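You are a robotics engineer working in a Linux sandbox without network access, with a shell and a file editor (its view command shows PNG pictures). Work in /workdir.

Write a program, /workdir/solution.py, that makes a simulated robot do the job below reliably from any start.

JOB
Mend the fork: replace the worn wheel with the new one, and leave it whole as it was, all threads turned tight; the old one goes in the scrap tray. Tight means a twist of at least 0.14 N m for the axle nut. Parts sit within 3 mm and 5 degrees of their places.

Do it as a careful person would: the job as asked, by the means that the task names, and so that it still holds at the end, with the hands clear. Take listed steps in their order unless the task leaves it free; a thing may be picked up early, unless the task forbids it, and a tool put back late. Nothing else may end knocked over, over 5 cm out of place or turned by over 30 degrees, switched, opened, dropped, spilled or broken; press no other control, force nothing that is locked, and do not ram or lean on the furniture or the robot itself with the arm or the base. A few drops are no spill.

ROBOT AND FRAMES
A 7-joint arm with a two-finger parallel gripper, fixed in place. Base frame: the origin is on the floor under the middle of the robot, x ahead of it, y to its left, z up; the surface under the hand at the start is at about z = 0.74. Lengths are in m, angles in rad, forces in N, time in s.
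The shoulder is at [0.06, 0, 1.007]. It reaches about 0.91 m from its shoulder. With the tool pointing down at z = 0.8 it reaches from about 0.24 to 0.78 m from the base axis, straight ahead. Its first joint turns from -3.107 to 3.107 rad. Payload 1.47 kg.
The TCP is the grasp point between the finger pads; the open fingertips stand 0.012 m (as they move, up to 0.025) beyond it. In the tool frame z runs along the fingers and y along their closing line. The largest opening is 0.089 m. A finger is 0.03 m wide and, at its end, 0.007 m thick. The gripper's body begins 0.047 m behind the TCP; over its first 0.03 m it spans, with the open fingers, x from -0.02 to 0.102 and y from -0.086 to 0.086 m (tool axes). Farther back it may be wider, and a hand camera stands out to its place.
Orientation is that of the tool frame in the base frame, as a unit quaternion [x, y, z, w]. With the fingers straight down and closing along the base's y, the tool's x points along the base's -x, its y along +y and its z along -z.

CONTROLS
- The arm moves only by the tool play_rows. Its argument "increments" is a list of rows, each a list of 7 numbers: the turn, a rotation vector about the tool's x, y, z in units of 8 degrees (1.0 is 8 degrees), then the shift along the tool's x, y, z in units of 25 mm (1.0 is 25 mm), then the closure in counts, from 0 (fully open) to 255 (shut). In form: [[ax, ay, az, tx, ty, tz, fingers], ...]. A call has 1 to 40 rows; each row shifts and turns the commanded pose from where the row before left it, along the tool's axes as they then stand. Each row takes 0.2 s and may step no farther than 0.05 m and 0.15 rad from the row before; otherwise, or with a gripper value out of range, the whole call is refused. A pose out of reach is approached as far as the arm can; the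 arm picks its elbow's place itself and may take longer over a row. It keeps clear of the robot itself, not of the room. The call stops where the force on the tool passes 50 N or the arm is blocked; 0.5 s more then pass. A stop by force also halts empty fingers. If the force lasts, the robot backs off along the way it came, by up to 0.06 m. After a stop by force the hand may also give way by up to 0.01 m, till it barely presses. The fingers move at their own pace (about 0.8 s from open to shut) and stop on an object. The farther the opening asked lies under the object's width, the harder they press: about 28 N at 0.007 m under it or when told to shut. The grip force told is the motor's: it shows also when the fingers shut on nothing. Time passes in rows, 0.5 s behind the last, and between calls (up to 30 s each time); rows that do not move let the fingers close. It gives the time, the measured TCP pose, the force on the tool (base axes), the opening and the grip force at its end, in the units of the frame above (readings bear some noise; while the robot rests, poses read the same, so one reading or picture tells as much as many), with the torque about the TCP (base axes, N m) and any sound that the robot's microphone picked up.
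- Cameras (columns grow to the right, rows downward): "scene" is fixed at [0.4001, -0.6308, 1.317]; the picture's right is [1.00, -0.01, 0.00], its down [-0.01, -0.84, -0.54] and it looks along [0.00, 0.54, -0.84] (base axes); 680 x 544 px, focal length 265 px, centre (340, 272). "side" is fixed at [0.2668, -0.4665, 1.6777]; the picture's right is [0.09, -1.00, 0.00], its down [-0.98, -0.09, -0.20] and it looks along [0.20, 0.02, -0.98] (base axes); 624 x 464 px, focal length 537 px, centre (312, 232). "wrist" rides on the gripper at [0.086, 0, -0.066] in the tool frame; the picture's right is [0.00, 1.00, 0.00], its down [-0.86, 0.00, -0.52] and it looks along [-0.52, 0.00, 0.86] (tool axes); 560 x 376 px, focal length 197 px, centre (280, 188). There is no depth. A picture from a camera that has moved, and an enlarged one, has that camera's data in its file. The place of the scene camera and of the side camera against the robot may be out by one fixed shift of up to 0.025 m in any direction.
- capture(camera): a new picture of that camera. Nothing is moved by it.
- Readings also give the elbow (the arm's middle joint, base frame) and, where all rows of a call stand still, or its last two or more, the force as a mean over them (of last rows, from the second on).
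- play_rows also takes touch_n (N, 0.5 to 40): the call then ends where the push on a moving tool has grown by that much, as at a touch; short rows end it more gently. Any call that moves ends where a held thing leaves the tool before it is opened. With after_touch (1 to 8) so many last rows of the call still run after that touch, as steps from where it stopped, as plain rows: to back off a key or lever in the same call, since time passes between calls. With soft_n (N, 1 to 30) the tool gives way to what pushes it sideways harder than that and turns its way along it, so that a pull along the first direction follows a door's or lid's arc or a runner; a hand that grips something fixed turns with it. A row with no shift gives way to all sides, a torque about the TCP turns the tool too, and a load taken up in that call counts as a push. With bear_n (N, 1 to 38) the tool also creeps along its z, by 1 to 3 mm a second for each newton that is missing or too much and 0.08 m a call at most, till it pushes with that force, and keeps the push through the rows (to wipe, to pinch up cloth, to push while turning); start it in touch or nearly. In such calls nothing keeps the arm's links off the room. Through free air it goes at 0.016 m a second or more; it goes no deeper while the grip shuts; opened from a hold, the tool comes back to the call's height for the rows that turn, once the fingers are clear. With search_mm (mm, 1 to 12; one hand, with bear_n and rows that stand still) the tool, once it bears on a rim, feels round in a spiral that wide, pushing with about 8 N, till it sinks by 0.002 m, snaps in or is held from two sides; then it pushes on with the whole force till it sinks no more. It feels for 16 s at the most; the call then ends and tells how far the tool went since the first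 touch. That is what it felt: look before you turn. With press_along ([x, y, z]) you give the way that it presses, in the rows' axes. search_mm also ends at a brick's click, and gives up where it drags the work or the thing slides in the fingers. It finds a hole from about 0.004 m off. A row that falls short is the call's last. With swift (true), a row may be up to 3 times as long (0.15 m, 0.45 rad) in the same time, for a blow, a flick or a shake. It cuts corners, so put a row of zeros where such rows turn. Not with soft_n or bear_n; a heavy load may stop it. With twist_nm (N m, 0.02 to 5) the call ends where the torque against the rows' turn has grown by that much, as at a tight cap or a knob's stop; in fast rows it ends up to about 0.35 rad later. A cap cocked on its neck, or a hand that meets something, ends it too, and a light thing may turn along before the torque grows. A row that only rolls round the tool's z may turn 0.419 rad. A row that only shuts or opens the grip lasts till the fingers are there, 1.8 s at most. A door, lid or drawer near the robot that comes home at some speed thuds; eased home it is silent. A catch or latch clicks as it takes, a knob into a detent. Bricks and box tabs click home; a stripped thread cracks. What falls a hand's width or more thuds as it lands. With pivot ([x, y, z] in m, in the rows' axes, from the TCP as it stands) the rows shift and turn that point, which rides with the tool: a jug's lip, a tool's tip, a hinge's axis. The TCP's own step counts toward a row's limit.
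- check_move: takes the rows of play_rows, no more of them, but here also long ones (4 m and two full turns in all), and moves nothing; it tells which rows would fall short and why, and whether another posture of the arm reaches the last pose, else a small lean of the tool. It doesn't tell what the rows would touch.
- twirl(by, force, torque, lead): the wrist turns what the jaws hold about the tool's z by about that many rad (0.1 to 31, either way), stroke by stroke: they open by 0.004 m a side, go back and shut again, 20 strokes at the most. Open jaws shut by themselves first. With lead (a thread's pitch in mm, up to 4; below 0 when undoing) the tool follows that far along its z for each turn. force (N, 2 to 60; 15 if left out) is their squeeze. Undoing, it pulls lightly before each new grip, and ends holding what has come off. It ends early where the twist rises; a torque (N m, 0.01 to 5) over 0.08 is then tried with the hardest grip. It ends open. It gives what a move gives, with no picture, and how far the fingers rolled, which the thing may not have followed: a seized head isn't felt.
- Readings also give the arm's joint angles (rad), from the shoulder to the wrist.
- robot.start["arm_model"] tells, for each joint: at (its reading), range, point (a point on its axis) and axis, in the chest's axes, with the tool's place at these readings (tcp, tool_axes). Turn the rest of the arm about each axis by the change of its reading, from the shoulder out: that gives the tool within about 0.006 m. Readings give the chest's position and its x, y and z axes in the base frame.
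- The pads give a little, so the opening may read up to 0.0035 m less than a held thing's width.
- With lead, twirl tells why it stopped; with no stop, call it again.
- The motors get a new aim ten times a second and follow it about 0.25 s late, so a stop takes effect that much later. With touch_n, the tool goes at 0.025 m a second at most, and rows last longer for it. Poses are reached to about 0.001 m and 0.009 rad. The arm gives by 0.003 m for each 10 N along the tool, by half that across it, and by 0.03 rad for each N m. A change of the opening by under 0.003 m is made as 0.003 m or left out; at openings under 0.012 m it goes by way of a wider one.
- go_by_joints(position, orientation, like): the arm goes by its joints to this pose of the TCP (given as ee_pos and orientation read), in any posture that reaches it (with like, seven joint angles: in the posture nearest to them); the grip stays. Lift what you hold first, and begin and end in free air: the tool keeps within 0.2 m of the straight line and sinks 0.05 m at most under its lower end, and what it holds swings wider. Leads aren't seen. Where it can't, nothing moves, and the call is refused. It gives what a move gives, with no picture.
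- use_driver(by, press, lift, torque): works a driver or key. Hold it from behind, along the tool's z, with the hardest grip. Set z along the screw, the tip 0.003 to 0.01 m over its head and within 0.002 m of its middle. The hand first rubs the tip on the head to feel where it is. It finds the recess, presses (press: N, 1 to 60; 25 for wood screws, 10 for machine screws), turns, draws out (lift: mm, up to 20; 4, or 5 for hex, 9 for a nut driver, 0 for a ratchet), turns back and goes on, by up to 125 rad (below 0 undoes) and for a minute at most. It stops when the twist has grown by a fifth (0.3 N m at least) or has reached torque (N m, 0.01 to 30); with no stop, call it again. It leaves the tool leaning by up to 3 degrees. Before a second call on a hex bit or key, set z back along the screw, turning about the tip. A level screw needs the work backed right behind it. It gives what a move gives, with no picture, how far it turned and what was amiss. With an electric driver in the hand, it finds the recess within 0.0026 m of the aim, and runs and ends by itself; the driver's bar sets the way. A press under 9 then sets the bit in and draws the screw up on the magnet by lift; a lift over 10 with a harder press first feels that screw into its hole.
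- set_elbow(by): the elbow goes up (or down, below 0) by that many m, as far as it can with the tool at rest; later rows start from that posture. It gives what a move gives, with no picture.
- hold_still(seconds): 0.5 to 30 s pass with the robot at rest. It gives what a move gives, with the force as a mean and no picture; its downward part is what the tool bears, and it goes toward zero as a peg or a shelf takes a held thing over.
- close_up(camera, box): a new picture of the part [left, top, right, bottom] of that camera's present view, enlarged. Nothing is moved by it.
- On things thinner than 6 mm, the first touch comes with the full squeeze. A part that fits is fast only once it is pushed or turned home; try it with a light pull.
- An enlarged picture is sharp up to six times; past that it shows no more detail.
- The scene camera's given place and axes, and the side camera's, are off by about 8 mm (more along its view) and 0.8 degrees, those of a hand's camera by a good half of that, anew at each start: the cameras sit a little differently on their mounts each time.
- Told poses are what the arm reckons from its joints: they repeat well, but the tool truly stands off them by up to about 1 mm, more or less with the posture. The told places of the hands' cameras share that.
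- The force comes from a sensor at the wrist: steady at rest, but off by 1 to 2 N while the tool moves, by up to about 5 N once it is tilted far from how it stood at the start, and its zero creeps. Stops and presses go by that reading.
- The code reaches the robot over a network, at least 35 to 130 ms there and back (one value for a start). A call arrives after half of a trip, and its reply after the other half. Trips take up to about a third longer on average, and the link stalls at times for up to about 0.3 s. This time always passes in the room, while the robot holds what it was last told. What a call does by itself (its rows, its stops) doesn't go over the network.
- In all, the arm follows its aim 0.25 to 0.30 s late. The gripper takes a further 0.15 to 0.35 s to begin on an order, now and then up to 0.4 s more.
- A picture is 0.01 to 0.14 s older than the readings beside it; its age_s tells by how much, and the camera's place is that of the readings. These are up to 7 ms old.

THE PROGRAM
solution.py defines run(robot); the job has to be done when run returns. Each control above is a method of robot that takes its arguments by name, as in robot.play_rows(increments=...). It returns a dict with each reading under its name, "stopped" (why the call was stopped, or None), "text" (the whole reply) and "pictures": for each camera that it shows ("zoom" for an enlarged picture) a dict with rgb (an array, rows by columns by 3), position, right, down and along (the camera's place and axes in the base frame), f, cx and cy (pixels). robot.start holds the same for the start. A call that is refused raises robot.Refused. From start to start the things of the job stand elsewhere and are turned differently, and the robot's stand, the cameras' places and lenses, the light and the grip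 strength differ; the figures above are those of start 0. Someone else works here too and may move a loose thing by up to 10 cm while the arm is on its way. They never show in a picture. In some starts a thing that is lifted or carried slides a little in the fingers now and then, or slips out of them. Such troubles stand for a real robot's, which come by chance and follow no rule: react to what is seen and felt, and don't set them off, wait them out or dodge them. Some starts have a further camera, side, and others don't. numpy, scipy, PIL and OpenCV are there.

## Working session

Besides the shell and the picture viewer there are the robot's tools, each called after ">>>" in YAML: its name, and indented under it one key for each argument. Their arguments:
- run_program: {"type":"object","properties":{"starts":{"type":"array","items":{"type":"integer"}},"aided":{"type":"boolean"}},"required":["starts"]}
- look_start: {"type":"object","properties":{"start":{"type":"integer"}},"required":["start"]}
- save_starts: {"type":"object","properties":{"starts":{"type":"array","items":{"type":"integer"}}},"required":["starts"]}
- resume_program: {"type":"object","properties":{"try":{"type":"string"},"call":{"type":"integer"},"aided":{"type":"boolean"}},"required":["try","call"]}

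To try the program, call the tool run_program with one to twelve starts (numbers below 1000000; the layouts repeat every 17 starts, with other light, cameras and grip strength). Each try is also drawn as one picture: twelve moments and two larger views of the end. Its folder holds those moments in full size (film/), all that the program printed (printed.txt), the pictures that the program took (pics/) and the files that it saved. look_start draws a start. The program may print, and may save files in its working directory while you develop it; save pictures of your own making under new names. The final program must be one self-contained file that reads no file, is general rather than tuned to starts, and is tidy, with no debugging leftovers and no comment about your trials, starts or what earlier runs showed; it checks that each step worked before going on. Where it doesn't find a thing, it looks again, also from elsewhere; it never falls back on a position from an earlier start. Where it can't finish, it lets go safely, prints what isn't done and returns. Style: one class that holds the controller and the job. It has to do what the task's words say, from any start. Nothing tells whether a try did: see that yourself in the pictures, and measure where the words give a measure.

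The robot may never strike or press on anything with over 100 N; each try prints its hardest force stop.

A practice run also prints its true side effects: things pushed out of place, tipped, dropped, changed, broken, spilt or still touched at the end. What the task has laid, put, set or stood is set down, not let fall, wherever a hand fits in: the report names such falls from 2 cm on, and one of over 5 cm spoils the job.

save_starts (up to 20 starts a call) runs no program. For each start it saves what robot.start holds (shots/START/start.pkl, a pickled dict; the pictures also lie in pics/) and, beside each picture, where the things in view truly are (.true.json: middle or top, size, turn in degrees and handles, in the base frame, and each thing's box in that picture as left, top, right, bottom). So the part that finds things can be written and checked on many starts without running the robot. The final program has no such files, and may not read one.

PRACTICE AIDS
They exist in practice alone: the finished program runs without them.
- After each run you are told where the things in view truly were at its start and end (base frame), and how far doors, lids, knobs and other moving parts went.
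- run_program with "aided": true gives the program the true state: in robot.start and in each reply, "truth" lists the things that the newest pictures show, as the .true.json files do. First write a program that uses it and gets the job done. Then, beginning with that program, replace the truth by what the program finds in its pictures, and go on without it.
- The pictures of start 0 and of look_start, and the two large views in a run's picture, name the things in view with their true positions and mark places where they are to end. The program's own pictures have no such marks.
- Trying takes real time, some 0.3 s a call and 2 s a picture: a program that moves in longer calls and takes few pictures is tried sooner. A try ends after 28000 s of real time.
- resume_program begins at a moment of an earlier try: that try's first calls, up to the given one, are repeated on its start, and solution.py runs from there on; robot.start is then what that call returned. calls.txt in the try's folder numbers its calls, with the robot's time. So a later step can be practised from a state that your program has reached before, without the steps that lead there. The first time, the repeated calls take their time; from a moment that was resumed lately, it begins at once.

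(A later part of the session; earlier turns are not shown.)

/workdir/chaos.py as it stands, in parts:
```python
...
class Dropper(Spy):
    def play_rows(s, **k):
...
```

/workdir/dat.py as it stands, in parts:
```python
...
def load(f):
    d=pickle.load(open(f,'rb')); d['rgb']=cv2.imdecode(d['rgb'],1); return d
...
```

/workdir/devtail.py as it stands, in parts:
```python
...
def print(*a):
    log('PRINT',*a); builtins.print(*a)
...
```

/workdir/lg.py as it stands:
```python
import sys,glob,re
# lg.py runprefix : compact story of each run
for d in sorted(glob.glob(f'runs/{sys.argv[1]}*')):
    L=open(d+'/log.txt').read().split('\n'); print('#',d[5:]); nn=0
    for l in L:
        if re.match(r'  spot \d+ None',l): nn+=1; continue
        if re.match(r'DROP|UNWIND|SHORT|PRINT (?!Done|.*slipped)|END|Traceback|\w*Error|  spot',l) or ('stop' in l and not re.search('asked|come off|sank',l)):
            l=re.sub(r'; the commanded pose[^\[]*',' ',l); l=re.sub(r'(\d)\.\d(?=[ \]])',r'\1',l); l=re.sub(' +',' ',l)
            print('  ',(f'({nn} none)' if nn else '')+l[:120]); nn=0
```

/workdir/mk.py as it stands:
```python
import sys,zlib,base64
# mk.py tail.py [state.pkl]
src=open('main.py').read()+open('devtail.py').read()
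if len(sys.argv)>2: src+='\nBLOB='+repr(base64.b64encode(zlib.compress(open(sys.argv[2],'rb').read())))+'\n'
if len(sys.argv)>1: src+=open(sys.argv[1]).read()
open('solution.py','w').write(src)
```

>>> run_program:
  starts: [40012,51027,62038,73041,84059,95063,106078,217081,328096,439105,540113,651128]

```text
start 40012: the program ran to its end; ended at 622 s after 201 calls; force stops 0; side effects: none; picture: runs/039_start40012/film.png
truly, at the start (base frame, m): new wheel middle [0.159, 0.579, 0.757], turned -13.0 degrees; red fork leg middle [0.327, 0.55, 0.812], turned -45.0 degrees; axle nut middle [0.311, 0.566, 0.824], turned -45.0 degrees; worn wheel middle [0.311, 0.566, 0.789], turned -45.0 degrees; scrap tray top [0.449, 0.386, 0.744], turned -77.0 degrees; scrap tray middle [0.449, 0.386, 0.754], turned -77.0 degrees
truly, at the end (base frame, m): new wheel middle [0.312, 0.566, 0.789], turned -26.0 degrees; red fork leg middle [0.326, 0.55, 0.812], turned -45.0 degrees; axle nut middle [0.311, 0.566, 0.824], turned -51.0 degrees; worn wheel middle [0.448, 0.385, 0.761], turned -47.0 degrees; scrap tray top [0.449, 0.386, 0.744], turned -77.0 degrees; scrap tray middle [0.449, 0.386, 0.754], turned -77.0 degrees; fork leaflet middle [0.549, 0.738, 0.873], turned -59.0 degrees
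Trying again: the new wheel slipped out of the fingers.
Trying again: the new wheel slipped out of the fingers.
Done: the new wheel is fitted, the nut is home and tight, and the worn wheel lies in the tray.

start 51027: the program ran to its end; ended at 611 s after 182 calls; force stops 0; side effects: none; picture: runs/039_start51027/film.png
truly, at the start (base frame, m): new wheel middle [0.312, 0.526, 0.757], turned 164.0 degrees; red fork leg middle [0.47, 0.408, 0.812], turned -90.0 degrees; axle nut middle [0.47, 0.43, 0.824], turned -90.0 degrees; worn wheel middle [0.47, 0.43, 0.789], turned -90.0 degrees; scrap tray top [0.409, 0.226, 0.744], turned -103.0 degrees; scrap tray middle [0.409, 0.226, 0.754], turned -103.0 degrees
truly, at the end (base frame, m): new wheel middle [0.47, 0.43, 0.789], turned -51.0 degrees; red fork leg middle [0.47, 0.408, 0.812], turned -90.0 degrees; axle nut middle [0.47, 0.43, 0.824], turned -106.0 degrees; worn wheel middle [0.41, 0.226, 0.761], turned -103.0 degrees; scrap tray top [0.409, 0.226, 0.744], turned -103.0 degrees; scrap tray middle [0.409, 0.226, 0.754], turned -103.0 degrees; fork leaflet middle [0.692, 0.297, 0.873], turned -80.0 degrees
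Done: the new wheel is fitted, the nut is home and tight, and the worn wheel lies in the tray.

start 62038: the program ran to its end; ended at 616 s after 200 calls; force stops 0; side effects: none; picture: runs/039_start62038/film.png
truly, at the start (base frame, m): new wheel middle [0.226, 0.336, 0.757], turned -55.0 degrees; red fork leg middle [0.442, 0.52, 0.812], turned 0.0 degrees; axle nut middle [0.42, 0.52, 0.824], turned 0.0 degrees; worn wheel middle [0.42, 0.52, 0.789], turned 0.0 degrees; scrap tray top [0.648, 0.471, 0.744], turned 8.0 degrees; roller shaft middle [-0.13, 0.51, 0.83], turned 0.0 degrees; orange star wheel middle [-0.005, 0.545, 0.747], turned 92.0 degrees; roller bearing middle [0.07, 0.495, 0.744], turned 161.0 degrees; belt pulley middle [-0.015, 0.425, 0.748], turned 0.0 degrees; shaft nut middle [0.065, 0.41, 0.747], turned 0.0 degrees; roller leaflet middle [-0.13, 0.799, 0.873], turned 0.0 degrees; green intake wheel middle [-0.26, 0.56, 0.75], turned 46.0 degrees
truly, at the end (base frame, m): new wheel middle [0.42, 0.52, 0.789], turned -51.0 degrees; red fork leg middle [0.442, 0.52, 0.812], turned 0.0 degrees; axle nut middle [0.42, 0.52, 0.824], turned -9.0 degrees; worn wheel middle [0.651, 0.473, 0.761], turned -22.0 degrees; scrap tray top [0.648, 0.472, 0.744], turned 8.0 degrees; scrap tray middle [0.648, 0.472, 0.754], turned 8.0 degrees; fork leaflet middle [0.491, 0.814, 0.873], turned 11.0 degrees
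Trying again: the new wheel slipped out of the fingers.
Done: the new wheel is fitted, the nut is home and tight, and the worn wheel lies in the tray.

start 73041: the program ran to its end; ended at 678 s after 188 calls; force stops 0; side effects: none; picture: runs/039_start73041/film.png
truly, at the start (base frame, m): new wheel middle [0.361, -0.262, 0.757], turned 125.0 degrees; red fork leg middle [0.47, -0.392, 0.812], turned -90.0 degrees; axle nut middle [0.47, -0.37, 0.824], turned -90.0 degrees; worn wheel middle [0.47, -0.37, 0.789], turned -90.0 degrees; scrap tray top [0.558, -0.556, 0.744], turned -67.0 degrees
truly, at the end (base frame, m): new wheel middle [0.47, -0.37, 0.789], turned -146.0 degrees; red fork leg middle [0.47, -0.392, 0.812], turned -90.0 degrees; axle nut middle [0.47, -0.37, 0.824], turned 72.0 degrees; worn wheel middle [0.558, -0.557, 0.761], turned 140.0 degrees; scrap tray top [0.557, -0.556, 0.744], turned -67.0 degrees; scrap tray middle [0.557, -0.556, 0.754], turned -67.0 degrees; fork leaflet middle [0.805, -0.437, 0.873], turned -91.0 degrees
Done: the new wheel is fitted, the nut is home and tight, and the worn wheel lies in the tray.

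start 84059: the program ran to its end; ended at 640 s after 214 calls; force stops 0; side effects: none; picture: runs/039_start84059/film.png
truly, at the start (base frame, m): new wheel middle [0.159, 0.579, 0.757], turned -13.0 degrees; red fork leg middle [0.327, 0.55, 0.812], turned -45.0 degrees; axle nut middle [0.311, 0.566, 0.824], turned -45.0 degrees; worn wheel middle [0.311, 0.566, 0.789], turned -45.0 degrees; scrap tray top [0.449, 0.386, 0.744], turned -77.0 degrees; scrap tray middle [0.449, 0.386, 0.754], turned -77.0 degrees
truly, at the end (base frame, m): new wheel middle [0.311, 0.566, 0.789], turned -16.0 degrees; red fork leg middle [0.327, 0.55, 0.812], turned -45.0 degrees; axle nut middle [0.311, 0.566, 0.824], turned -47.0 degrees; worn wheel middle [0.45, 0.385, 0.761], turned -46.0 degrees; scrap tray top [0.449, 0.386, 0.744], turned -77.0 degrees; scrap tray middle [0.449, 0.386, 0.754], turned -77.0 degrees; fork leaflet middle [0.549, 0.738, 0.873], turned -59.0 degrees
Trying again: the axle nut slipped out of the fingers.
Trying again: the fork leg slipped out of the fingers.
Done: the new wheel is fitted, the nut is home and tight, and the worn wheel lies in the tray.

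start 95063: the program ran to its end; ended at 621 s after 172 calls; force stops 0; side effects: none; picture: runs/039_start95063/film.png
truly, at the start (base frame, m): new wheel middle [0.498, -0.221, 0.757], turned -77.0 degrees; red fork leg middle [0.47, -0.392, 0.812], turned -90.0 degrees; axle nut middle [0.47, -0.37, 0.824], turned -90.0 degrees; worn wheel middle [0.47, -0.37, 0.789], turned -90.0 degrees; scrap tray top [0.334, -0.513, 0.744], turned -62.0 degrees; scrap tray middle [0.334, -0.513, 0.754], turned -62.0 degrees
truly, at the end (base frame, m): new wheel middle [0.47, -0.37, 0.789], turned 13.0 degrees; red fork leg middle [0.47, -0.392, 0.812], turned -90.0 degrees; axle nut middle [0.47, -0.37, 0.824], turned 77.0 degrees; worn wheel middle [0.334, -0.513, 0.761], turned -92.0 degrees; scrap tray top [0.334, -0.513, 0.744], turned -62.0 degrees; scrap tray middle [0.334, -0.513, 0.754], turned -62.0 degrees; fork leaflet middle [0.727, -0.444, 0.873], turned -108.0 degrees
Done: the new wheel is fitted, the nut is home and tight, and the worn wheel lies in the tray.

start 106078: the program ran to its end; ended at 718 s after 186 calls; force stops 0; side effects: none; picture: runs/039_start106078/film.png
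truly, at the start (base frame, m): new wheel middle [0.385, 0.55, 0.757], turned -145.0 degrees; red fork leg middle [0.47, 0.408, 0.812], turned -90.0 degrees; axle nut middle [0.47, 0.43, 0.824], turned -90.0 degrees; worn wheel middle [0.47, 0.43, 0.789], turned -90.0 degrees; scrap tray top [0.461, 0.241, 0.744], turned -103.0 degrees
truly, at the end (base frame, m): new wheel middle [0.469, 0.43, 0.789], turned 115.0 degrees; red fork leg middle [0.47, 0.408, 0.812], turned -90.0 degrees; axle nut middle [0.47, 0.43, 0.824], turned -130.0 degrees; worn wheel middle [0.461, 0.241, 0.761], turned 111.0 degrees; scrap tray top [0.461, 0.241, 0.744], turned -102.0 degrees; scrap tray middle [0.461, 0.241, 0.754], turned -102.0 degrees; fork leaflet middle [0.709, 0.308, 0.873], turned -104.0 degrees
Done: the new wheel is fitted, the nut is home and tight, and the worn wheel lies in the tray.

start 217081: the program ran to its end; ended at 597 s after 169 calls; force stops 0; side effects: none; picture: runs/039_start217081/film.png
truly, at the start (base frame, m): new wheel middle [0.257, 0.345, 0.757], turned 131.0 degrees; red fork leg middle [0.468, 0.338, 0.812], turned -45.0 degrees; axle nut middle [0.453, 0.354, 0.824], turned -45.0 degrees; worn wheel middle [0.453, 0.354, 0.789], turned -45.0 degrees; scrap tray top [0.607, 0.202, 0.744], turned -45.0 degrees; scrap tray middle [0.607, 0.202, 0.754], turned -45.0 degrees
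truly, at the end (base frame, m): new wheel middle [0.453, 0.354, 0.789], turned 58.0 degrees; red fork leg middle [0.468, 0.338, 0.812], turned -45.0 degrees; axle nut middle [0.453, 0.354, 0.824], turned -60.0 degrees; worn wheel middle [0.607, 0.201, 0.761], turned -45.0 degrees; scrap tray top [0.607, 0.202, 0.744], turned -45.0 degrees; scrap tray middle [0.607, 0.202, 0.754], turned -45.0 degrees; fork leaflet middle [0.765, 0.5, 0.873], turned -46.0 degrees
Done: the new wheel is fitted, the nut is home and tight, and the worn wheel lies in the tray.

start 328096: the program ran to its end; ended at 593 s after 169 calls; force stops 0; side effects: none; picture: runs/039_start328096/film.png
truly, at the start (base frame, m): new wheel middle [0.551, 0.223, 0.757], turned 42.0 degrees; red fork leg middle [0.716, 0.161, 0.812], turned -45.0 degrees; axle nut middle [0.7, 0.177, 0.824], turned -45.0 degrees; worn wheel middle [0.7, 0.177, 0.789], turned -45.0 degrees; scrap tray top [0.742, -0.041, 0.744], turned -59.0 degrees; shaft nut middle [0.371, 0.35, 0.747], turned -45.0 degrees; roller bearing middle [0.435, 0.407, 0.744], turned 116.0 degrees; belt pulley middle [0.325, 0.417, 0.748], turned -45.0 degrees; orange star wheel middle [0.417, 0.495, 0.747], turned 47.0 degrees; roller shaft middle [0.304, 0.559, 0.83], turned -45.0 degrees
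truly, at the end (base frame, m): new wheel middle [0.7, 0.177, 0.789], turned 134.0 degrees; red fork leg middle [0.716, 0.161, 0.812], turned -45.0 degrees; axle nut middle [0.7, 0.177, 0.824], turned -53.0 degrees; worn wheel middle [0.742, -0.041, 0.761], turned -25.0 degrees; scrap tray top [0.742, -0.041, 0.744], turned -59.0 degrees; scrap tray middle [0.742, -0.041, 0.754], turned -59.0 degrees
Done: the new wheel is fitted, the nut is home and tight, and the worn wheel lies in the tray.

start 439105: the program ran to its end; ended at 615 s after 185 calls; force stops 0; side effects: none; picture: runs/039_start439105/film.png
truly, at the start (base frame, m): new wheel middle [0.448, -0.337, 0.757], turned 153.0 degrees; red fork leg middle [0.52, -0.492, 0.812], turned -90.0 degrees; axle nut middle [0.52, -0.47, 0.824], turned -90.0 degrees; worn wheel middle [0.52, -0.47, 0.789], turned -90.0 degrees; scrap tray top [0.399, -0.632, 0.744], turned -58.0 degrees; shaft nut middle [0.41, -0.115, 0.747], turned -90.0 degrees; roller bearing middle [0.495, -0.12, 0.744], turned 71.0 degrees; belt pulley middle [0.425, -0.035, 0.748], turned -90.0 degrees; orange star wheel middle [0.545, -0.045, 0.747], turned 2.0 degrees; roller shaft middle [0.51, 0.08, 0.83], turned -90.0 degrees
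truly, at the end (base frame, m): new wheel middle [0.52, -0.47, 0.789], turned -134.0 degrees; red fork leg middle [0.52, -0.492, 0.812], turned -90.0 degrees; axle nut middle [0.52, -0.47, 0.824], turned -98.0 degrees; worn wheel middle [0.398, -0.632, 0.761], turned -85.0 degrees; scrap tray top [0.399, -0.631, 0.744], turned -58.0 degrees; scrap tray middle [0.399, -0.631, 0.754], turned -58.0 degrees; fork leaflet middle [0.784, -0.535, 0.873], turned -108.0 degrees
Trying again: the new wheel slipped out of the fingers.
Done: the new wheel is fitted, the nut is home and tight, and the worn wheel lies in the tray.

start 540113: the program ran to its end; ended at 722 s after 260 calls; force stops 0; side effects: none; picture: runs/039_start540113/film.png
truly, at the start (base frame, m): new wheel middle [-0.001, 0.675, 0.757], turned -151.0 degrees; red fork leg middle [0.142, 0.62, 0.812], turned 0.0 degrees; axle nut middle [0.12, 0.62, 0.824], turned 0.0 degrees; worn wheel middle [0.12, 0.62, 0.789], turned 0.0 degrees; scrap tray top [0.307, 0.663, 0.744], turned 19.0 degrees; scrap tray middle [0.307, 0.663, 0.754], turned 19.0 degrees
truly, at the end (base frame, m): new wheel middle [0.121, 0.62, 0.789], turned 17.0 degrees; red fork leg middle [0.142, 0.62, 0.812], turned 0.0 degrees; axle nut middle [0.12, 0.62, 0.824], turned -14.0 degrees; worn wheel middle [0.307, 0.663, 0.761], turned -131.0 degrees; scrap tray top [0.307, 0.663, 0.744], turned 19.0 degrees; scrap tray middle [0.307, 0.663, 0.754], turned 19.0 degrees; fork leaflet middle [0.185, 0.912, 0.873], turned 10.0 degrees
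Trying again: the new wheel slipped out of the fingers.
Trying again: the new wheel slipped out of the fingers.
Done: the new wheel is fitted, the nut is home and tight, and the worn wheel lies in the tray.

start 651128: the program ran to its end; ended at 585 s after 168 calls; force stops 0; side effects: none; picture: runs/039_start651128/film.png
truly, at the start (base frame, m): new wheel middle [0.159, 0.579, 0.757], turned -13.0 degrees; red fork leg middle [0.327, 0.55, 0.812], turned -45.0 degrees; axle nut middle [0.311, 0.566, 0.824], turned -45.0 degrees; worn wheel middle [0.311, 0.566, 0.789], turned -45.0 degrees; scrap tray top [0.449, 0.386, 0.744], turned -77.0 degrees; scrap tray middle [0.449, 0.386, 0.754], turned -77.0 degrees
truly, at the end (base frame, m): new wheel middle [0.311, 0.566, 0.789], turned -17.0 degrees; red fork leg middle [0.327, 0.55, 0.812], turned -45.0 degrees; axle nut middle [0.311, 0.566, 0.824], turned -54.0 degrees; worn wheel middle [0.45, 0.386, 0.761], turned -47.0 degrees; scrap tray top [0.45, 0.386, 0.744], turned -77.0 degrees; scrap tray middle [0.45, 0.386, 0.754], turned -77.0 degrees; fork leaflet middle [0.549, 0.738, 0.873], turned -59.0 degrees
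Done: the new wheel is fitted, the nut is home and tight, and the worn wheel lies in the tray.
```

```bash
cd /workdir && python lg.py 039
```

```text
# 039_start106078
    spot 102 [-148 -140 0. ] y89 t0 cpu0.1
   END 186 717 13.605990414 elbow 1.1099 wound 0.81
# 039_start217081
   END 169 597 11.877743867 elbow 1.2001 wound 1.07
# 039_start328096
   END 169 592 11.705706299 elbow 1.1149 wound 0.76
# 039_start40012
    stop 95 play_rows 15 stopped in row 12: the held thing left the tool [0.1589, 0.5778, 0.816] [-0.4, 0.3, 0]
    spot 101 [-115 -100 -0. ] y44 t0 cpu0.2
    stop 111 play_rows 15 stopped in row 8: the held thing left the tool [0.1585, 0.5759, 0.7981] [-0.2, -0.4, -0]
    spot 117 [-115 -100 -0. ] y44 t0 cpu0.2
   END 201 621 12.266252486 elbow 1.1309 wound 0.87
# 039_start439105
    stop 95 play_rows 15 stopped in row 20: the held thing left the tool [0.4474, -0.3365, 0.8591] [-0.3, 0.0, -0]
    spot 101 [-132 -73. 0] y90 t0 cpu0.2
   END 185 614 12.180652823 elbow 1.083 wound 0.82
# 039_start51027
    spot 97 [-165. -149 0. ] y89 t0 cpu0.1
   END 182 611 13.236336005 elbow 1.1221 wound 0.83
# 039_start540113
    stop 96 play_rows None stopped in row 5: the held thing left the tool [0.1115, 0.6247, 0.876] [-0.5, 0.3, -0]
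    spot 105 [-123 26 35. ] y-0 t180 cpu0.4
    stop 116 play_rows 15 stopped in row 23: the held thing left the tool [-0.0022, 0.6481, 0.8823] [-0.1, -0.5, -0]
    spot 122 [-132 33 35. ] y-0 t180 cpu0.1
    spot 152 [ 223 -114 38] y-2 t90 cpu0.5
   END 260 722 19.752202597 elbow 0.9758 wound 0.91
# 039_start62038
    spot 86 [231. -46 4. ] y0 t0 cpu0.2
    spot 100 [-104 -182 0] y0 t0 cpu0.1
    stop 110 play_rows 15 stopped in row 8: the held thing left the tool [0.3159, 0.338, 0.7998] [0.0, 0.1, 0]
    spot 116 [-104 -181 -0. ] y0 t0 cpu0.2
   END 200 616 12.058489914 elbow 1.0669 wound 1.69
# 039_start651128
   END 168 584 11.627755125 elbow 1.1269 wound 0.87
# 039_start73041
   SHORT 72 row 6 (row 6: the arm is stretched; short by 0.001 m and 0.122 rad)
   SHORT 73 row 2 (row 2: the arm is stretched; short by 0.001 m and 0.052 rad)
   SHORT 74 row 2 (row 2: the arm is stretched; short by 0.002 m and 0.122 rad)
   SHORT 75 row 2 (row 2: the arm is stretched; short by 0.002 m and 0.122 rad)
   SHORT 84 row 6 (row 6: the arm is stretched; short by 0.003 m and 0.122 rad)
   SHORT 85 row 1 (row 1: the arm is stretched; short by 0.002 m and 0.052 rad)
   SHORT 87 row 2 (row 2: the arm is stretched; short by 0.003 m and 0.122 rad)
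   SHORT 88 row 2 (row 2: the arm is stretched; short by 0.002 m and 0.052 rad)
    spot 104 [-140 -181 0. ] y89 t0 cpu0.1
   END 188 678 12.288781031 elbow 1.047 wound 0.97
# 039_start84059
    stop 27 play_rows None stopped in row 14: the held thing left the tool [0.2337, 0.6445, 0.875] [0.4, 0.1, 0]
    spot 33 [-98 5 -0. ] y45 t0 cpu0.4
    spot 114 [-116 -153 0. ] y45 t0 cpu0.1
    stop 146 play_rows 15 stopped in row 10: the held thing left the tool [0.2234, 0.4647, 0.8142] [0.0, -0.4, 0]
    spot 152 [ -14 -135 0. ] y5 t0 cpu0.3
   END 214 640 13.655821517 elbow 1.1271 wound 0.87
# 039_start95063
   END 172 621 12.204535985 elbow 1.212 wound 1.04
```

```bash
cd /workdir && sed -n '/transfer worn wheel/,/transfer new wheel/p' runs/039_start73041/log.txt | cut -c1-170; sed -n 68,90p runs/039_start73041/calls.txt | cut -c1-200; sed -n '/finish/,$p' runs/039_start73041/log.txt | cut -c1-170
```

```text
== 55 335s transfer worn wheel scrap
  measure 58 worn wheel q0.83 [ 0.2  0.4 31.8] y0.0 t0.0 
  choose_grasp 58 [ 0.2  0.4 52.7] y-180.0 t180.0 view cpu0.0
  measure 63 worn wheel q0.81 [-0.   0.3 31.9] y0.0 t0.0 
  measure 65 worn wheel q0.76 [-0.6  0.  32.2] y0.0 t0.0 
  inhand 67 q0.77 [1.  0.  0.6] t0.7 0.0755 F [-2.0, 0.1, 0.7] 
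  measure 71 scrap tray q0.81 [186.3  86.1   0.3] y-156.8 t0.0 
SHORT 72  row 6 (row 6: the arm is stretched; short by 0.001 m and 0.122 rad)
SHORT 73  row 2 (row 2: the arm is stretched; short by 0.001 m and 0.052 rad)
SHORT 74  row 2 (row 2: the arm is stretched; short by 0.002 m and 0.122 rad)
SHORT 75  row 2 (row 2: the arm is stretched; short by 0.002 m and 0.122 rad)
  inhand 76 q0.84 [ 2.9  0.6 -1.7] t0.4 0.0755 F [-0.4, 0.1, -1.0] 
  inhand 78 q0.84 [ 3.3  0.1 -1.3] t0.5 0.0755 F [-0.1, -0.1, -1.0] 
  measure 79 scrap tray q0.58 [187.1  86.8   1. ] y-156.8 t0.0 
  lower 80 2.3 off [-3.2  0.4] [-0.1, -0.3, 0.7]
SHORT 84  row 6 (row 6: the arm is stretched; short by 0.003 m and 0.122 rad)
SHORT 85  row 1 (row 1: the arm is stretched; short by 0.002 m and 0.052 rad)
  measure 86 scrap tray q0.89 [187.1  85.8   1.4] y-156.6 t0.0 
SHORT 87  row 2 (row 2: the arm is stretched; short by 0.003 m and 0.122 rad)
SHORT 88  row 2 (row 2: the arm is stretched; short by 0.002 m and 0.052 rad)
  measure 89 worn wheel q0.62 [189.6  89.1   4.3] y-126.8 t5.1 
  is_scrapped 89 True cpu0.1
== 89 382s transfer new wheel mount
68 350.5 s play_rows
69 351.3 s play_rows
70 360.3 s play_rows
71 360.3 s close_up
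72 362.1 s play_rows
73 363.2 s play_rows
74 364.1 s play_rows
75 365.1 s play_rows
76 365.2 s close_up
77 368.8 s play_rows
78 368.8 s close_up
79 368.9 s close_up
80 373.6 s play_rows
81 374.8 s play_rows
82 376.7 s play_rows
83 377.5 s play_rows
84 379.6 s play_rows
85 380.4 s play_rows
86 380.4 s close_up
87 381.4 s play_rows
88 382.4 s play_rows
89 382.6 s close_up
90 383.6 s play_rows
== 181 664s finish 
  measure 185 scrap tray q1.00 [186.3  86.2   0.6] y-156.8 t0.0 
  measure 187 worn wheel q0.94 [187.3  86.8   4.4] y-126.8 t0.0 
  is_scrapped 187 True cpu0.1
PRINT Done: the new wheel is fitted, the nut is home and tight, and the worn wheel lies in the tray.
END 188 678.2 12.288781031 elbow 1.047 wound 0.97
```

>>> save_starts:
  starts: [73041]

```text
shots/73041: start.pkl, pics/000_scene.true.json, pics/000_wrist.true.json, pics/000_side.true.json
```

```bash
cd /workdir && grep -lE "^SHORT" runs/03[3-9]*/log.txt runs/022*/log.txt | while read f; do echo $f $(grep -c SHORT $f); done; python - <<'EOF'
import pickle,glob,numpy as np
for s in ('73041','60','0'):
    try: d=pickle.load(open(f'shots/{s}/start.pkl','rb'))
    except Exception as e: print(e); continue
    print(s,d['chest position'],d['chest axes']); 
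    if s=='73041':
        for k,v in d['arm_model'].items(): print(k,v)
EOF
```

```text
runs/034_start94/log.txt 8
runs/034_start98/log.txt 3
runs/035_start102/log.txt 4
runs/037_start58/log.txt 16
runs/039_start73041/log.txt 8
73041 [0.0001, -0.0001, 1.0071] [[1.0, 0.0, 0.0], [0.0, 1.0, 0.0], [0.0, 0.0, 1.0]]
at [-1.32418, -0.48136, 0.00768, 2.19475, 0.00384, 1.42838, 1.82369]
range [[-3.05433, 3.05433], [-2.02458, 2.05949], [-3.05433, 3.05433], [-0.05236, 3.15905], [-3.05433, 3.05433], [-1.65806, 3.10669], [-3.05433, 3.05433]]
point [[0.06, 0.0, 0.0], [0.06, 0.0, 0.0], [0.0269, 0.1316, 0.2597], [0.0386, 0.0865, 0.284], [0.1265, -0.2523, 0.3121], [0.1265, -0.2523, 0.3121], [0.1455, -0.3259, 0.2151]]
axis [[0.0, 0.0, 1.0], [0.9698, 0.2441, 0.0], [-0.113, 0.449, 0.8864], [0.9681, 0.2507, -0.0036], [0.2477, -0.9584, -0.1421], [0.9682, 0.2502, 0.0003], [0.0002, 0.0002, -1.0]]
slides [False, False, False, False, False, False, False]
tcp [0.1456, -0.3258, 0.0653]
tool_axes [[-1.0, 0.0001, -0.0002], [0.0001, 1.0, 0.0002], [0.0002, 0.0002, -1.0]]
[Errno 2] No such file or directory: 'shots/60/start.pkl'
0 [-0.0, 0.0001, 1.0071] [[1.0, 0.0, 0.0], [0.0, 1.0, 0.0], [0.0, 0.0, 1.0]]
```

```bash
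cd /workdir && awk 'length>120' main.py | wc -l; python -m pyflakes main.py 2>&1 | head; python - <<'EOF'
import ast,re,collections
src=open('/workdir/main.py').read(); t=ast.parse(src)
names=[n.name for n in ast.walk(t) if isinstance(n,(ast.FunctionDef,ast.ClassDef))]
for n in t.body:
    if isinstance(n,ast.Assign):
        for x in ast.walk(n.targets[0]):
            if isinstance(x,ast.Name): names.append(x.id)
for n in names:
    if len(re.findall(r'\b'+n+r'\b',src))<2: print('unused',n)
for a in set(re.findall(r'self\.(\w+) =',src)):
    if len(re.findall(r'self\.'+a+r'\b',src))<2: print('attr',a)
print([l for l in src.split('\n') if re.search(r'truth|open\(|debug|TODO|trial|earlier|start \d',l)])
EOF
python mk.py chaos.py
```

```text
0
python3.13: No module named pyflakes
unused run
unused __init__
[]
```

>>> run_program:
  starts: [400,401,402,403,404,405,406,407]
  aided: true

```text
start 400: the program ran to its end; ended at 942 s after 345 calls; force stops 0; side effects: none; picture: runs/041_start400/film.png
truly, at the start (base frame, m): new wheel middle [0.361, -0.262, 0.757], turned 125.0 degrees; red fork leg middle [0.47, -0.392, 0.812], turned -90.0 degrees; axle nut middle [0.47, -0.37, 0.824], turned -90.0 degrees; worn wheel middle [0.47, -0.37, 0.789], turned -90.0 degrees; scrap tray top [0.558, -0.556, 0.744], turned -67.0 degrees
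truly, at the end (base frame, m): new wheel middle [0.471, -0.37, 0.789], turned 175.0 degrees; red fork leg middle [0.471, -0.392, 0.812], turned -90.0 degrees; axle nut middle [0.47, -0.37, 0.824], turned -72.0 degrees; worn wheel middle [0.559, -0.557, 0.761], turned 30.0 degrees; scrap tray top [0.557, -0.556, 0.744], turned -67.0 degrees; scrap tray middle [0.557, -0.556, 0.754], turned -67.0 degrees; fork leaflet middle [0.805, -0.436, 0.873], turned -91.0 degrees
Trying again: the axle nut slipped out of the fingers.
Trying again: the worn wheel slipped out of the fingers.
Trying again: the worn wheel slipped out of the fingers.
Trying again: the fork leg slipped out of the fingers.
Done: the new wheel is fitted, the nut is home and tight, and the worn wheel lies in the tray.

start 401: the program ran to its end; ended at 948 s after 437 calls; force stops 0; side effects: none; picture: runs/041_start401/film.png
truly, at the start (base frame, m): new wheel middle [0.312, 0.526, 0.757], turned 164.0 degrees; red fork leg middle [0.47, 0.408, 0.812], turned -90.0 degrees; axle nut middle [0.47, 0.43, 0.824], turned -90.0 degrees; worn wheel middle [0.47, 0.43, 0.789], turned -90.0 degrees; scrap tray top [0.409, 0.226, 0.744], turned -103.0 degrees
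truly, at the end (base frame, m): new wheel middle [0.47, 0.43, 0.789], turned -128.0 degrees; red fork leg middle [0.47, 0.408, 0.812], turned -90.0 degrees; axle nut middle [0.47, 0.43, 0.824], turned -78.0 degrees; worn wheel middle [0.408, 0.226, 0.761], turned -106.0 degrees; scrap tray top [0.409, 0.226, 0.744], turned -103.0 degrees; scrap tray middle [0.409, 0.226, 0.754], turned -103.0 degrees; fork leaflet middle [0.692, 0.297, 0.873], turned -80.0 degrees
Trying again: the axle nut slipped out of the fingers.
Trying again: the axle nut slipped out of the fingers.
Trying again: the axle nut slipped out of the fingers.
Trying again: the axle nut slipped out of the fingers.
Trying again: the worn wheel slipped out of the fingers.
Trying again: the axle nut slipped out of the fingers.
Done: the new wheel is fitted, the nut is home and tight, and the worn wheel lies in the tray.

start 402: the program ran to its end; ended at 637 s after 486 calls; force stops 0; side effects: none; picture: runs/041_start402/film.png
truly, at the start (base frame, m): new wheel middle [0.159, 0.579, 0.757], turned -13.0 degrees; red fork leg middle [0.327, 0.55, 0.812], turned -45.0 degrees; axle nut middle [0.311, 0.566, 0.824], turned -45.0 degrees; worn wheel middle [0.311, 0.566, 0.789], turned -45.0 degrees; scrap tray top [0.449, 0.386, 0.744], turned -77.0 degrees; scrap tray middle [0.449, 0.386, 0.754], turned -77.0 degrees
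truly, at the end (base frame, m): new wheel middle [0.159, 0.579, 0.757], turned -13.0 degrees; red fork leg middle [0.22, 0.464, 0.745], turned -45.0 degrees; axle nut middle [0.233, 0.643, 0.747], turned -52.0 degrees; worn wheel middle [0.312, 0.558, 0.837], turned -47.0 degrees; scrap tray top [0.449, 0.386, 0.744], turned -77.0 degrees; scrap tray middle [0.449, 0.386, 0.754], turned -77.0 degrees
Trying again: the worn wheel does not come free.
Trying again: the worn wheel does not come free.
Trying again: the worn wheel slipped out of the fingers.
For now, the worn wheel was not found.
Stopped: the worn wheel is not in the tray. Not done: put the worn wheel in the scrap tray; fit the new wheel; put the fork leg back; screw the axle nut tight; check the tray and clear the hand.

start 403: the program ran to its end; ended at 1016 s after 429 calls; force stops 0; side effects: none; picture: runs/041_start403/film.png
truly, at the start (base frame, m): new wheel middle [0.448, -0.337, 0.757], turned 153.0 degrees; red fork leg middle [0.52, -0.492, 0.812], turned -90.0 degrees; axle nut middle [0.52, -0.47, 0.824], turned -90.0 degrees; worn wheel middle [0.52, -0.47, 0.789], turned -90.0 degrees; scrap tray top [0.399, -0.631, 0.744], turned -58.0 degrees; shaft nut middle [0.41, -0.115, 0.747], turned -90.0 degrees; roller bearing middle [0.495, -0.12, 0.744], turned 71.0 degrees; belt pulley middle [0.425, -0.035, 0.748], turned -90.0 degrees; orange star wheel middle [0.545, -0.045, 0.747], turned 2.0 degrees; roller shaft middle [0.51, 0.08, 0.83], turned -90.0 degrees
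truly, at the end (base frame, m): new wheel middle [0.52, -0.47, 0.789], turned 151.0 degrees; red fork leg middle [0.52, -0.492, 0.812], turned -90.0 degrees; axle nut middle [0.52, -0.47, 0.824], turned -8.0 degrees; worn wheel middle [0.4, -0.632, 0.761], turned -94.0 degrees; scrap tray top [0.399, -0.632, 0.744], turned -58.0 degrees; scrap tray middle [0.399, -0.632, 0.754], turned -58.0 degrees; fork leaflet middle [0.784, -0.534, 0.873], turned -108.0 degrees
Trying again: the axle nut slipped out of the fingers.
Trying again: the axle nut slipped out of the fingers.
Trying again: the axle nut slipped out of the fingers.
Trying again: the axle nut slipped out of the fingers.
Trying again: the axle nut slipped out of the fingers.
Trying again: the fork leg slipped out of the fingers.
Trying again: the worn wheel slipped out of the fingers.
Done: the new wheel is fitted, the nut is home and tight, and the worn wheel lies in the tray.

start 404: the program ran to its end; ended at 829 s after 336 calls; force stops 0; side effects: none; picture: runs/041_start404/film.png
truly, at the start (base frame, m): new wheel middle [0.551, 0.223, 0.757], turned 42.0 degrees; red fork leg middle [0.716, 0.161, 0.812], turned -45.0 degrees; axle nut middle [0.7, 0.177, 0.824], turned -45.0 degrees; worn wheel middle [0.7, 0.177, 0.789], turned -45.0 degrees; scrap tray top [0.742, -0.041, 0.744], turned -59.0 degrees; shaft nut middle [0.371, 0.35, 0.747], turned -45.0 degrees; roller bearing middle [0.435, 0.407, 0.744], turned 116.0 degrees; belt pulley middle [0.325, 0.417, 0.748], turned -45.0 degrees; orange star wheel middle [0.417, 0.495, 0.747], turned 47.0 degrees; roller shaft middle [0.304, 0.559, 0.83], turned -45.0 degrees
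truly, at the end (base frame, m): new wheel middle [0.701, 0.177, 0.789], turned 132.0 degrees; red fork leg middle [0.716, 0.162, 0.812], turned -45.0 degrees; axle nut middle [0.7, 0.177, 0.824], turned -35.0 degrees; worn wheel middle [0.743, -0.07, 0.761], turned -62.0 degrees; scrap tray top [0.742, -0.069, 0.744], turned -50.0 degrees; scrap tray middle [0.742, -0.069, 0.754], turned -50.0 degrees
Trying again: the worn wheel slipped out of the fingers.
Trying again: the fork leg slipped out of the fingers.
Trying again: the fork leg slipped out of the fingers.
Done: the new wheel is fitted, the nut is home and tight, and the worn wheel lies in the tray.

start 405: the program ran to its end; ended at 1135 s after 512 calls; force stops 0; side effects: none; picture: runs/041_start405/film.png
truly, at the start (base frame, m): new wheel middle [0.312, 0.4, 0.757], turned -118.0 degrees; red fork leg middle [0.47, 0.408, 0.812], turned -90.0 degrees; axle nut middle [0.47, 0.43, 0.824], turned -90.0 degrees; worn wheel middle [0.47, 0.43, 0.789], turned -90.0 degrees; scrap tray top [0.504, 0.249, 0.744], turned -73.0 degrees; scrap tray middle [0.504, 0.249, 0.754], turned -73.0 degrees
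truly, at the end (base frame, m): new wheel middle [0.47, 0.43, 0.789], turned 147.0 degrees; red fork leg middle [0.47, 0.408, 0.812], turned -90.0 degrees; axle nut middle [0.47, 0.43, 0.824], turned -121.0 degrees; worn wheel middle [0.504, 0.25, 0.761], turned 137.0 degrees; scrap tray top [0.504, 0.249, 0.744], turned -73.0 degrees; scrap tray middle [0.504, 0.249, 0.754], turned -73.0 degrees; fork leaflet middle [0.714, 0.357, 0.873], turned -88.0 degrees
Trying again: the axle nut slipped out of the fingers.
Trying again: the axle nut slipped out of the fingers.
Trying again: the axle nut slipped out of the fingers.
Trying again: the axle nut slipped out of the fingers.
Trying again: the axle nut slipped out of the fingers.
Trying again: the axle nut slipped out of the fingers.
Trying again: the axle nut slipped out of the fingers.
Done: the new wheel is fitted, the nut is home and tight, and the worn wheel lies in the tray.

start 406: the program ran to its end; ended at 649 s after 291 calls; force stops 0; side effects: none; picture: runs/041_start406/film.png
truly, at the start (base frame, m): new wheel middle [0.385, 0.55, 0.757], turned -145.0 degrees; red fork leg middle [0.47, 0.408, 0.812], turned -90.0 degrees; axle nut middle [0.47, 0.43, 0.824], turned -90.0 degrees; worn wheel middle [0.47, 0.43, 0.789], turned -90.0 degrees; scrap tray top [0.461, 0.241, 0.744], turned -103.0 degrees; scrap tray middle [0.461, 0.241, 0.754], turned -103.0 degrees; fork leaflet middle [0.709, 0.308, 0.873], turned -104.0 degrees
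truly, at the end (base frame, m): new wheel middle [0.47, 0.43, 0.789], turned 143.0 degrees; red fork leg middle [0.327, 0.234, 0.745], turned 175.0 degrees; axle nut middle [0.5, 0.54, 0.747], turned 102.0 degrees; worn wheel middle [0.461, 0.241, 0.761], turned 113.0 degrees; scrap tray top [0.461, 0.241, 0.744], turned -103.0 degrees; scrap tray middle [0.461, 0.241, 0.754], turned -103.0 degrees; fork leaflet middle [0.709, 0.308, 0.873], turned -104.0 degrees
Trying again: the axle nut slipped out of the fingers.
Trying again: the axle nut slipped out of the fingers.
Trying again: the axle nut slipped out of the fingers.
Trying again: the fork leg slipped out of the fingers.
Trying again: the worn wheel slipped out of the fingers.
Trying again: the fork leg slipped out of the fingers.
Stopped: no place was found to set the fork leg down. Not done: put the fork leg back; screw the axle nut tight; check the tray and clear the hand.

start 407: the program ran to its end; ended at 858 s after 259 calls; force stops 0; side effects: none; picture: runs/041_start407/film.png
truly, at the start (base frame, m): new wheel middle [0.498, -0.221, 0.757], turned -77.0 degrees; red fork leg middle [0.47, -0.392, 0.812], turned -90.0 degrees; axle nut middle [0.47, -0.37, 0.824], turned -90.0 degrees; worn wheel middle [0.47, -0.37, 0.789], turned -90.0 degrees; scrap tray top [0.334, -0.513, 0.744], turned -62.0 degrees; scrap tray middle [0.334, -0.513, 0.754], turned -62.0 degrees
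truly, at the end (base frame, m): new wheel middle [0.471, -0.37, 0.789], turned 9.0 degrees; red fork leg middle [0.47, -0.392, 0.812], turned -90.0 degrees; axle nut middle [0.47, -0.37, 0.824], turned 57.0 degrees; worn wheel middle [0.333, -0.513, 0.761], turned -92.0 degrees; scrap tray top [0.334, -0.513, 0.744], turned -62.0 degrees; scrap tray middle [0.334, -0.513, 0.754], turned -62.0 degrees; fork leaflet middle [0.727, -0.444, 0.873], turned -108.0 degrees
Trying again: the axle nut slipped out of the fingers.
Trying again: the fork leg slipped out of the fingers.
Trying again: the fork leg slipped out of the fingers.
Trying again: the fork leg slipped out of the fingers.
Done: the new wheel is fitted, the nut is home and tight, and the worn wheel lies in the tray.
```

```bash
cd /workdir && python lg.py 040 | grep -vE "left the tool|  spot"
```

```text
(no output)
```

```bash
cd /workdir && ls runs | tail -9; sed -n '1,12p' runs/041_start402/log.txt | cut -c1-210;  sed -n '/transfer worn wheel/,$p' runs/041_start402/log.txt | cut -c1-210 | head -50
```

```text
039_start95063
041_start400
041_start401
041_start402
041_start403
041_start404
041_start405
041_start406
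041_start407
== 0 0s survey 
  fork 4 q0.86 [-2.1 22.8 -1.5] y0.7 t0.5
  fork 7 q0.86 [-3.1 -0.9 -1. ] y-0.1 t0.8
  fork 9 q0.80 [ 1.8 -7.6 -1.2] y-0.3 t0.2
  fork 11 q0.75 [-6.7 -8.2 -1.5] y-0.2 t0.7
  fork 13 q0.88 [ 0.8 -1.8 -0.8] y-0.2 t0.7
  feel_nut 17 0.0022 cpu0.0
  corr [-1.5 -2.8 -4.3] [-36.8 -45.  -22.6] fork [310.2 565.2 740.1] -44.623219539422166 {'new wheel': '[-116.1  -97.7   -0.2] y44.6 t0.0', 'scrap tray': '[228.8 -27.9  -0.2] y144.9 t0.0'}
== 17 36s unscrew 
    twirl 21 -14.504 [0.3111, 0.5657, 0.848] 0.0389 [-0.3, -0.2, -0.1] [0.311, 0.566, 0.827]
    twirl 23 -12.566 [0.3113, 0.5657, 0.8498] 0.0389 [0.0, 0.1, -0.1] [0.311, 0.566, 0.829]
    stop 25 twirl None it has come off its thread and is still held [0.3115, 0.5651, 0.858] [-0.2, 0.3, -0.8]
== 53 282s transfer worn wheel scrap
  measure 56 worn wheel q0.84 [ 0.1  0.1 31.2] y-0.0 t0.0 err [ 0.1 -1.1 -0.2] true tilt 0
  choose_grasp 56 [ 0.1  0.1 52.1] y180.0 t180.0 view cpu0.0
  measure 61 worn wheel q0.80 [ 0.   0.4 31.7] y0.0 t0.0 err [ 0.  -0.8  0.3] true tilt 0
  measure 63 worn wheel q0.78 [-0.5  0.3 31.4] y0.0 t0.0 err [-0.4 -0.8 -0. ] true tilt 0
  inhand 65 q0.77 [ 0.8 -0.7 -0.3] t0.5 0.0756 F [2.2, 1.7, 0.3] err [-0.9 -0.4  0.2] true tilt 0
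    stop 66 play_rows 15 stopped in row 9: the force on the tool changed by as much as was asked; the commanded pose now lies on the ro [0.3112, 0.5653, 0.8193] [2.4, 3.6, -4.1]
PRINT Trying again: the worn wheel does not come free.
  measure 73 worn wheel q0.86 [ 0.3 -0.2 31.4] y0.0 t0.0 err [ 0.3 -1.3 -0. ] true tilt 0
  choose_grasp 73 [ 0.3 -0.2 52.3] y180.0 t180.0 view cpu0.0
  measure 78 worn wheel q0.83 [-0.4 -0.1 31.5] y0.0 t0.0 err [-0.4 -1.3  0.1] true tilt 0
  measure 80 worn wheel q0.77 [-0.6 -0.1 31.6] y0.0 t0.0 err [-0.6 -1.2  0.2] true tilt 0
  inhand 82 q0.78 [-0.3 -0.5 -0.8] t0.4 0.0756 F [2.2, 0.8, 1.3] err [-0.9 -0.4  0.3] true tilt 0
    stop 83 play_rows 15 stopped in row 5: the force on the tool changed by as much as was asked; the commanded pose now lies on the ro [0.311, 0.5658, 0.801] [3.7, 5.4, -3.4]
PRINT Trying again: the worn wheel does not come free.
  measure 90 worn wheel q0.86 [ 0.3  0.1 31.6] y0.0 t0.0 err [-0.4 -0.4  0.2] true tilt 0
  choose_grasp 90 [ 0.3  0.1 52.5] y180.0 t180.0 view cpu0.0
  measure 95 worn wheel q0.83 [-0.1 -0.  31.6] y0.0 t0.0 err [-0.8 -0.5  0.2] true tilt 0
  measure 97 worn wheel q0.79 [-0.3 -0.1 31.6] y0.0 t0.0 err [-1.  -0.6  0.2] true tilt 0
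  inhand 99 q0.79 [ 0.2 -0.6 -0.5] t0.6 0.0756 F [2.0, 2.2, -0.3] err [-0.8 -0.6  0.3] true tilt 0
DROP 102 worn wheel from [ -0.7  -0.3 136. ] to [ 4.9 -3.8 96.9] tilt 27
PRINT Trying again: the worn wheel slipped out of the fingers.
  measure 116 worn wheel q0.51 None 
  spot 116 None cpu6.8
  measure 129 worn wheel q0.72 [-117.4  -99.4    1. ] y44.6 t0.0 err [-122.3  -95.6  -78.4] true tilt 27
  measure 131 worn wheel q0.68 [-117.3  -99.    35. ] y44.6 t180.0 err [-122.3  -95.2  -79.4] true tilt 27
  spot 131 None cpu6.5
  measure 144 worn wheel q0.64 [-20.8  -9.5  74.9] y144.7 t107.7 err [-13.5 -16.7 -27.3] true tilt 26
  measure 146 worn wheel q0.41 None 
  spot 146 None cpu6.1
  spot 159 None cpu6.3
  measure 172 worn wheel q0.65 [ -2.9 -38.2  79.3] y-75.3 t112.2 err [-11.3 -16.3 -24.2] true tilt 32
  measure 174 worn wheel q0.45 None 
  spot 174 None cpu6.6
  measure 187 worn wheel q0.55 None 
  spot 187 None cpu5.8
  measure 201 worn wheel q0.52 None 
  spot 201 None cpu5.8
  spot 213 None cpu4.2
  spot 225 None cpu4.5
  measure 238 worn wheel q0.62 [ 50.5 -24.3  41.3] y0.3 t90.0 err [ 44.9 -35.8 -55.6] true tilt 32
  measure 240 worn wheel q0.26 None 
  spot 240 None cpu5.1
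  measure 253 worn wheel q0.71 [-11.2  -5.8  59.4] y-55.9 t27.8 err [-10.6  -5.2 -22. ] true tilt 32
  measure 255 worn wheel q0.97 [-2.2 -1.1 80.4] y-56.4 t31.8 err [-2.  -2.3 -1.6] true tilt 32
  spot 255 None cpu5.1
  spot 267 None cpu5.2
  measure 280 worn wheel q0.53 [ 121.4 -268.6   47.3] y48.4 t90.0 err [ 128.8 -274.3  -49.6] true tilt 32
  measure 282 worn wheel q0.39 None 
  spot 282 None cpu3.8
```

```bash
cd /workdir && tail -42 runs/041_start406/log.txt | cut -c1-210
```

```text
    stop 222 play_rows 6 stopped in row 12: the force on the tool changed by as much as was asked; the commanded pose now lies on the r [0.4701, 0.4303, 0.8341] [-0.2, -0.1, -1.3]
  lower 222 42.5 off [-0.1  0.1] [-0.2, -0.1, -1.3]
    stop 223 play_rows None stopped in row 15: it sank and bears again, or is held from two sides; the commanded pose is now the measured  [0.4696, 0.4297, 0.7919] [-0.6, -0.3, 0.6]
    search 223 [0.0, -0.0011, 0.0] [0.4696, 0.4297, 0.7919] [-0.6, -0.3, 0.6]
  inhand 224 q0.74 [1.  0.5 0.5] t1.7 0.0757 F [-0.6, -0.3, 0.6] err [-0.9 -0.2  0. ] true tilt 0
  measure 227 new wheel q0.85 [ 0.7 -0.4 31.8] y-0.0 t0.0 err [-0.2 -0.5  0.4] true tilt 0
== 227 538s transfer fork leg mount
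  measure 230 fork leg q0.98 [ -29.  -134.8   -0. ] y-0.5 t0.0 err [-0.3 -0.1  0.1] true tilt 0
  choose_grasp 230 [  -5.  -135.    26.7] y179.5 t180.0 view cpu0.0
  measure 235 fork leg q0.99 [ -29.5 -134.4   -0. ] y-0.5 t0.0 err [-0.8  0.3  0.1] true tilt 0
  measure 237 fork leg q0.99 [ -29.8 -134.4   -0. ] y-0.5 t0.0 err [-1.1  0.3  0.1] true tilt 0
  inhand 239 q0.98 [ 0.4  0.2 -0. ] t0.2 0.036 F [-0.6, 0.0, 0.4] err [-1.   0.5 -0.4] true tilt 0
    stop 241 play_rows None stopped in row 5: the held thing left the tool; the commanded pose is now the measured one [0.4531, 0.4108, 0.8741] [-0.5, 0.2, 0.3]
    sound 241 play_rows heard: thud
PRINT Trying again: the fork leg slipped out of the fingers.
  measure 253 fork leg q0.69 [-20.  -56.    1.6] y4.7 t5.2 err [ 2.4 -2.1 -2.6] true tilt 0
  measure 255 fork leg q0.91 [-22.6 -52.9   3.9] y3.3 t0.0 err [ 0.3  0.2 -2. ] true tilt 0
  spot 255 [-22.6 -52.9   3.9] y3.3 t0.0 cpu9.2
  choose_grasp 255 [ -0.4 -54.7  24. ] y-86.7 t168.8 view cpu0.0
  measure 260 fork leg q1.00 [-23.2 -52.6   5. ] y3.1 t0.0 err [-0.2  0.5 -0.9] true tilt 0
  measure 262 fork leg q1.00 [-22.9 -52.8   5.2] y3.2 t0.0 err [ 0.   0.3 -0.7] true tilt 0
  inhand 264 q0.99 [-2.   1.6  6.8] t9.5 0.0795 F [-0.3, -0.3, 0.5] err [-0.7  0.5 -0.5] true tilt 2
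  parking_pose 265 [  -3.1 -128.     0.1] y-90.3 t0.5 cpu0.3
  inhand 267 q0.54 [-2.   1.6  6.8] t9.5 0.0792 F [-0.1, -0.2, -0.5] err [-0.1 -0.8  3.9] true tilt 57
    stop 268 play_rows 5 stopped in row 28: the force on the tool changed by as much as was asked; the commanded pose now lies on the r [0.3211, 0.4371, 0.7779] [0.1, -0.2, -0.4]
  inhand 269 q0.54 [-2.   1.6  6.8] t9.5 0.0792 F [0.1, -0.2, -0.4] err [-0.3  0.1  4. ] true tilt 52
  lower 270 17.3 off [-1.2 -1. ] [-0.2, -0.3, 0.0]
  parking_pose 270 [-108.1  -98.     0.1] y-90.3 t0.5 cpu0.3
  inhand 273 q0.33 [-2.   1.6  6.8] t9.5 0.0792 F [-0.3, -0.1, 0.0] err [-0.7 -0.7  4.7] true tilt 49
    stop 274 play_rows 5 stopped in row 28: the force on the tool changed by as much as was asked; the commanded pose now lies on the r [0.3517, 0.5439, 0.777] [-0.4, -0.3, 1.0]
  inhand 275 q0.34 [-2.   1.6  6.8] t9.5 0.0792 F [-0.4, -0.3, 1.0] err [-1.1 -0.3  4.1] true tilt 46
  lower 276 16.3 off [-1. -2.] [-0.4, -0.2, 0.4]
  parking_pose 276 [ 101.9 -128.     0.1] y-90.3 t0.5 cpu0.3
  inhand 279 q0.31 [-2.   1.6  6.8] t9.5 0.0792 F [0.1, -0.4, -0.1] err [-1.3 -0.7  4.4] true tilt 44
    stop 280 play_rows 5 stopped in row 28: the force on the tool changed by as much as was asked; the commanded pose now lies on the r [0.3204, 0.3324, 0.775] [-0.4, 0.1, -0.3]
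  inhand 281 q0.27 [-2.   1.6  6.8] t9.5 0.0792 F [-0.4, 0.1, -0.3] err [-1.7 -0.5  4.1] true tilt 33
  lower 282 13.8 off [-1.  -0.4] [-0.1, -0.5, 0.4]
PRINT Stopped: no place was found to set the fork leg down. Not done: put the fork leg back; screw the axle nut tight; check the tray and clear the hand.
  parking_pose 282 [ 191.9 -128.     0.1] y-90.3 t0.5 cpu0.3
  inhand 285 q0.30 [-2.   1.6  6.8] t9.5 0.0792 F [-0.1, -0.2, 0.3] err [-2.9 -0.7  3.7] true tilt 32
  inhand 287 q0.29 [-2.   1.6  6.8] t9.5 0.0792 F [-0.9, -0.2, 2.3] err [-2.6 -0.3  3.9] true tilt 31
END 291 649.0 31.592569766 elbow 1.1 wound 0.84
```

```bash
cd /workdir && grep -l "does not come free" runs/0[234]*/printed.txt | while read f; do echo $f $(grep "come free" $f | cut -c15-40 | sort | uniq -c); done; grep -h "did not go onto\|does not sit" runs/0[234]*/printed.txt | sort | uniq -c; grep -c "  search" runs/03[89]*/log.txt | grep -v ":0"; sed -n 62,68p runs/041_start402/calls.txt; cat > tl.py <<'EOF'

def run(robot):
    r=robot.start; c=61
    def show(tag,r): print(tag,np.array(r['ee_pos'])*1000,np.degrees(Rotation.from_quat(r['orientation']).as_matrix()[:2,2])*10,'F',r['force'],'T',r['torque'],r['stopped'] and r['stopped'][:30])
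    show('start',r)
    for k in range(8):
        r=robot.play_rows(increments=[[0,0,0,0,0,-0.2,c]]*2,touch_n=15); show(k,r)
EOF
python mk.py tl.py
```

```text
runs/027_start77/printed.txt 1 the worn wheel does not co
runs/041_start402/printed.txt 2 the worn wheel does not co
runs/038_start300/log.txt:1
runs/038_start302/log.txt:1
runs/038_start304/log.txt:1
runs/038_start311/log.txt:1
62 291.9 s play_rows
63 292.0 s close_up
64 293.9 s play_rows
65 294.0 s close_up
66 296.3 s play_rows
67 298.9 s play_rows
68 299.6 s play_rows
```

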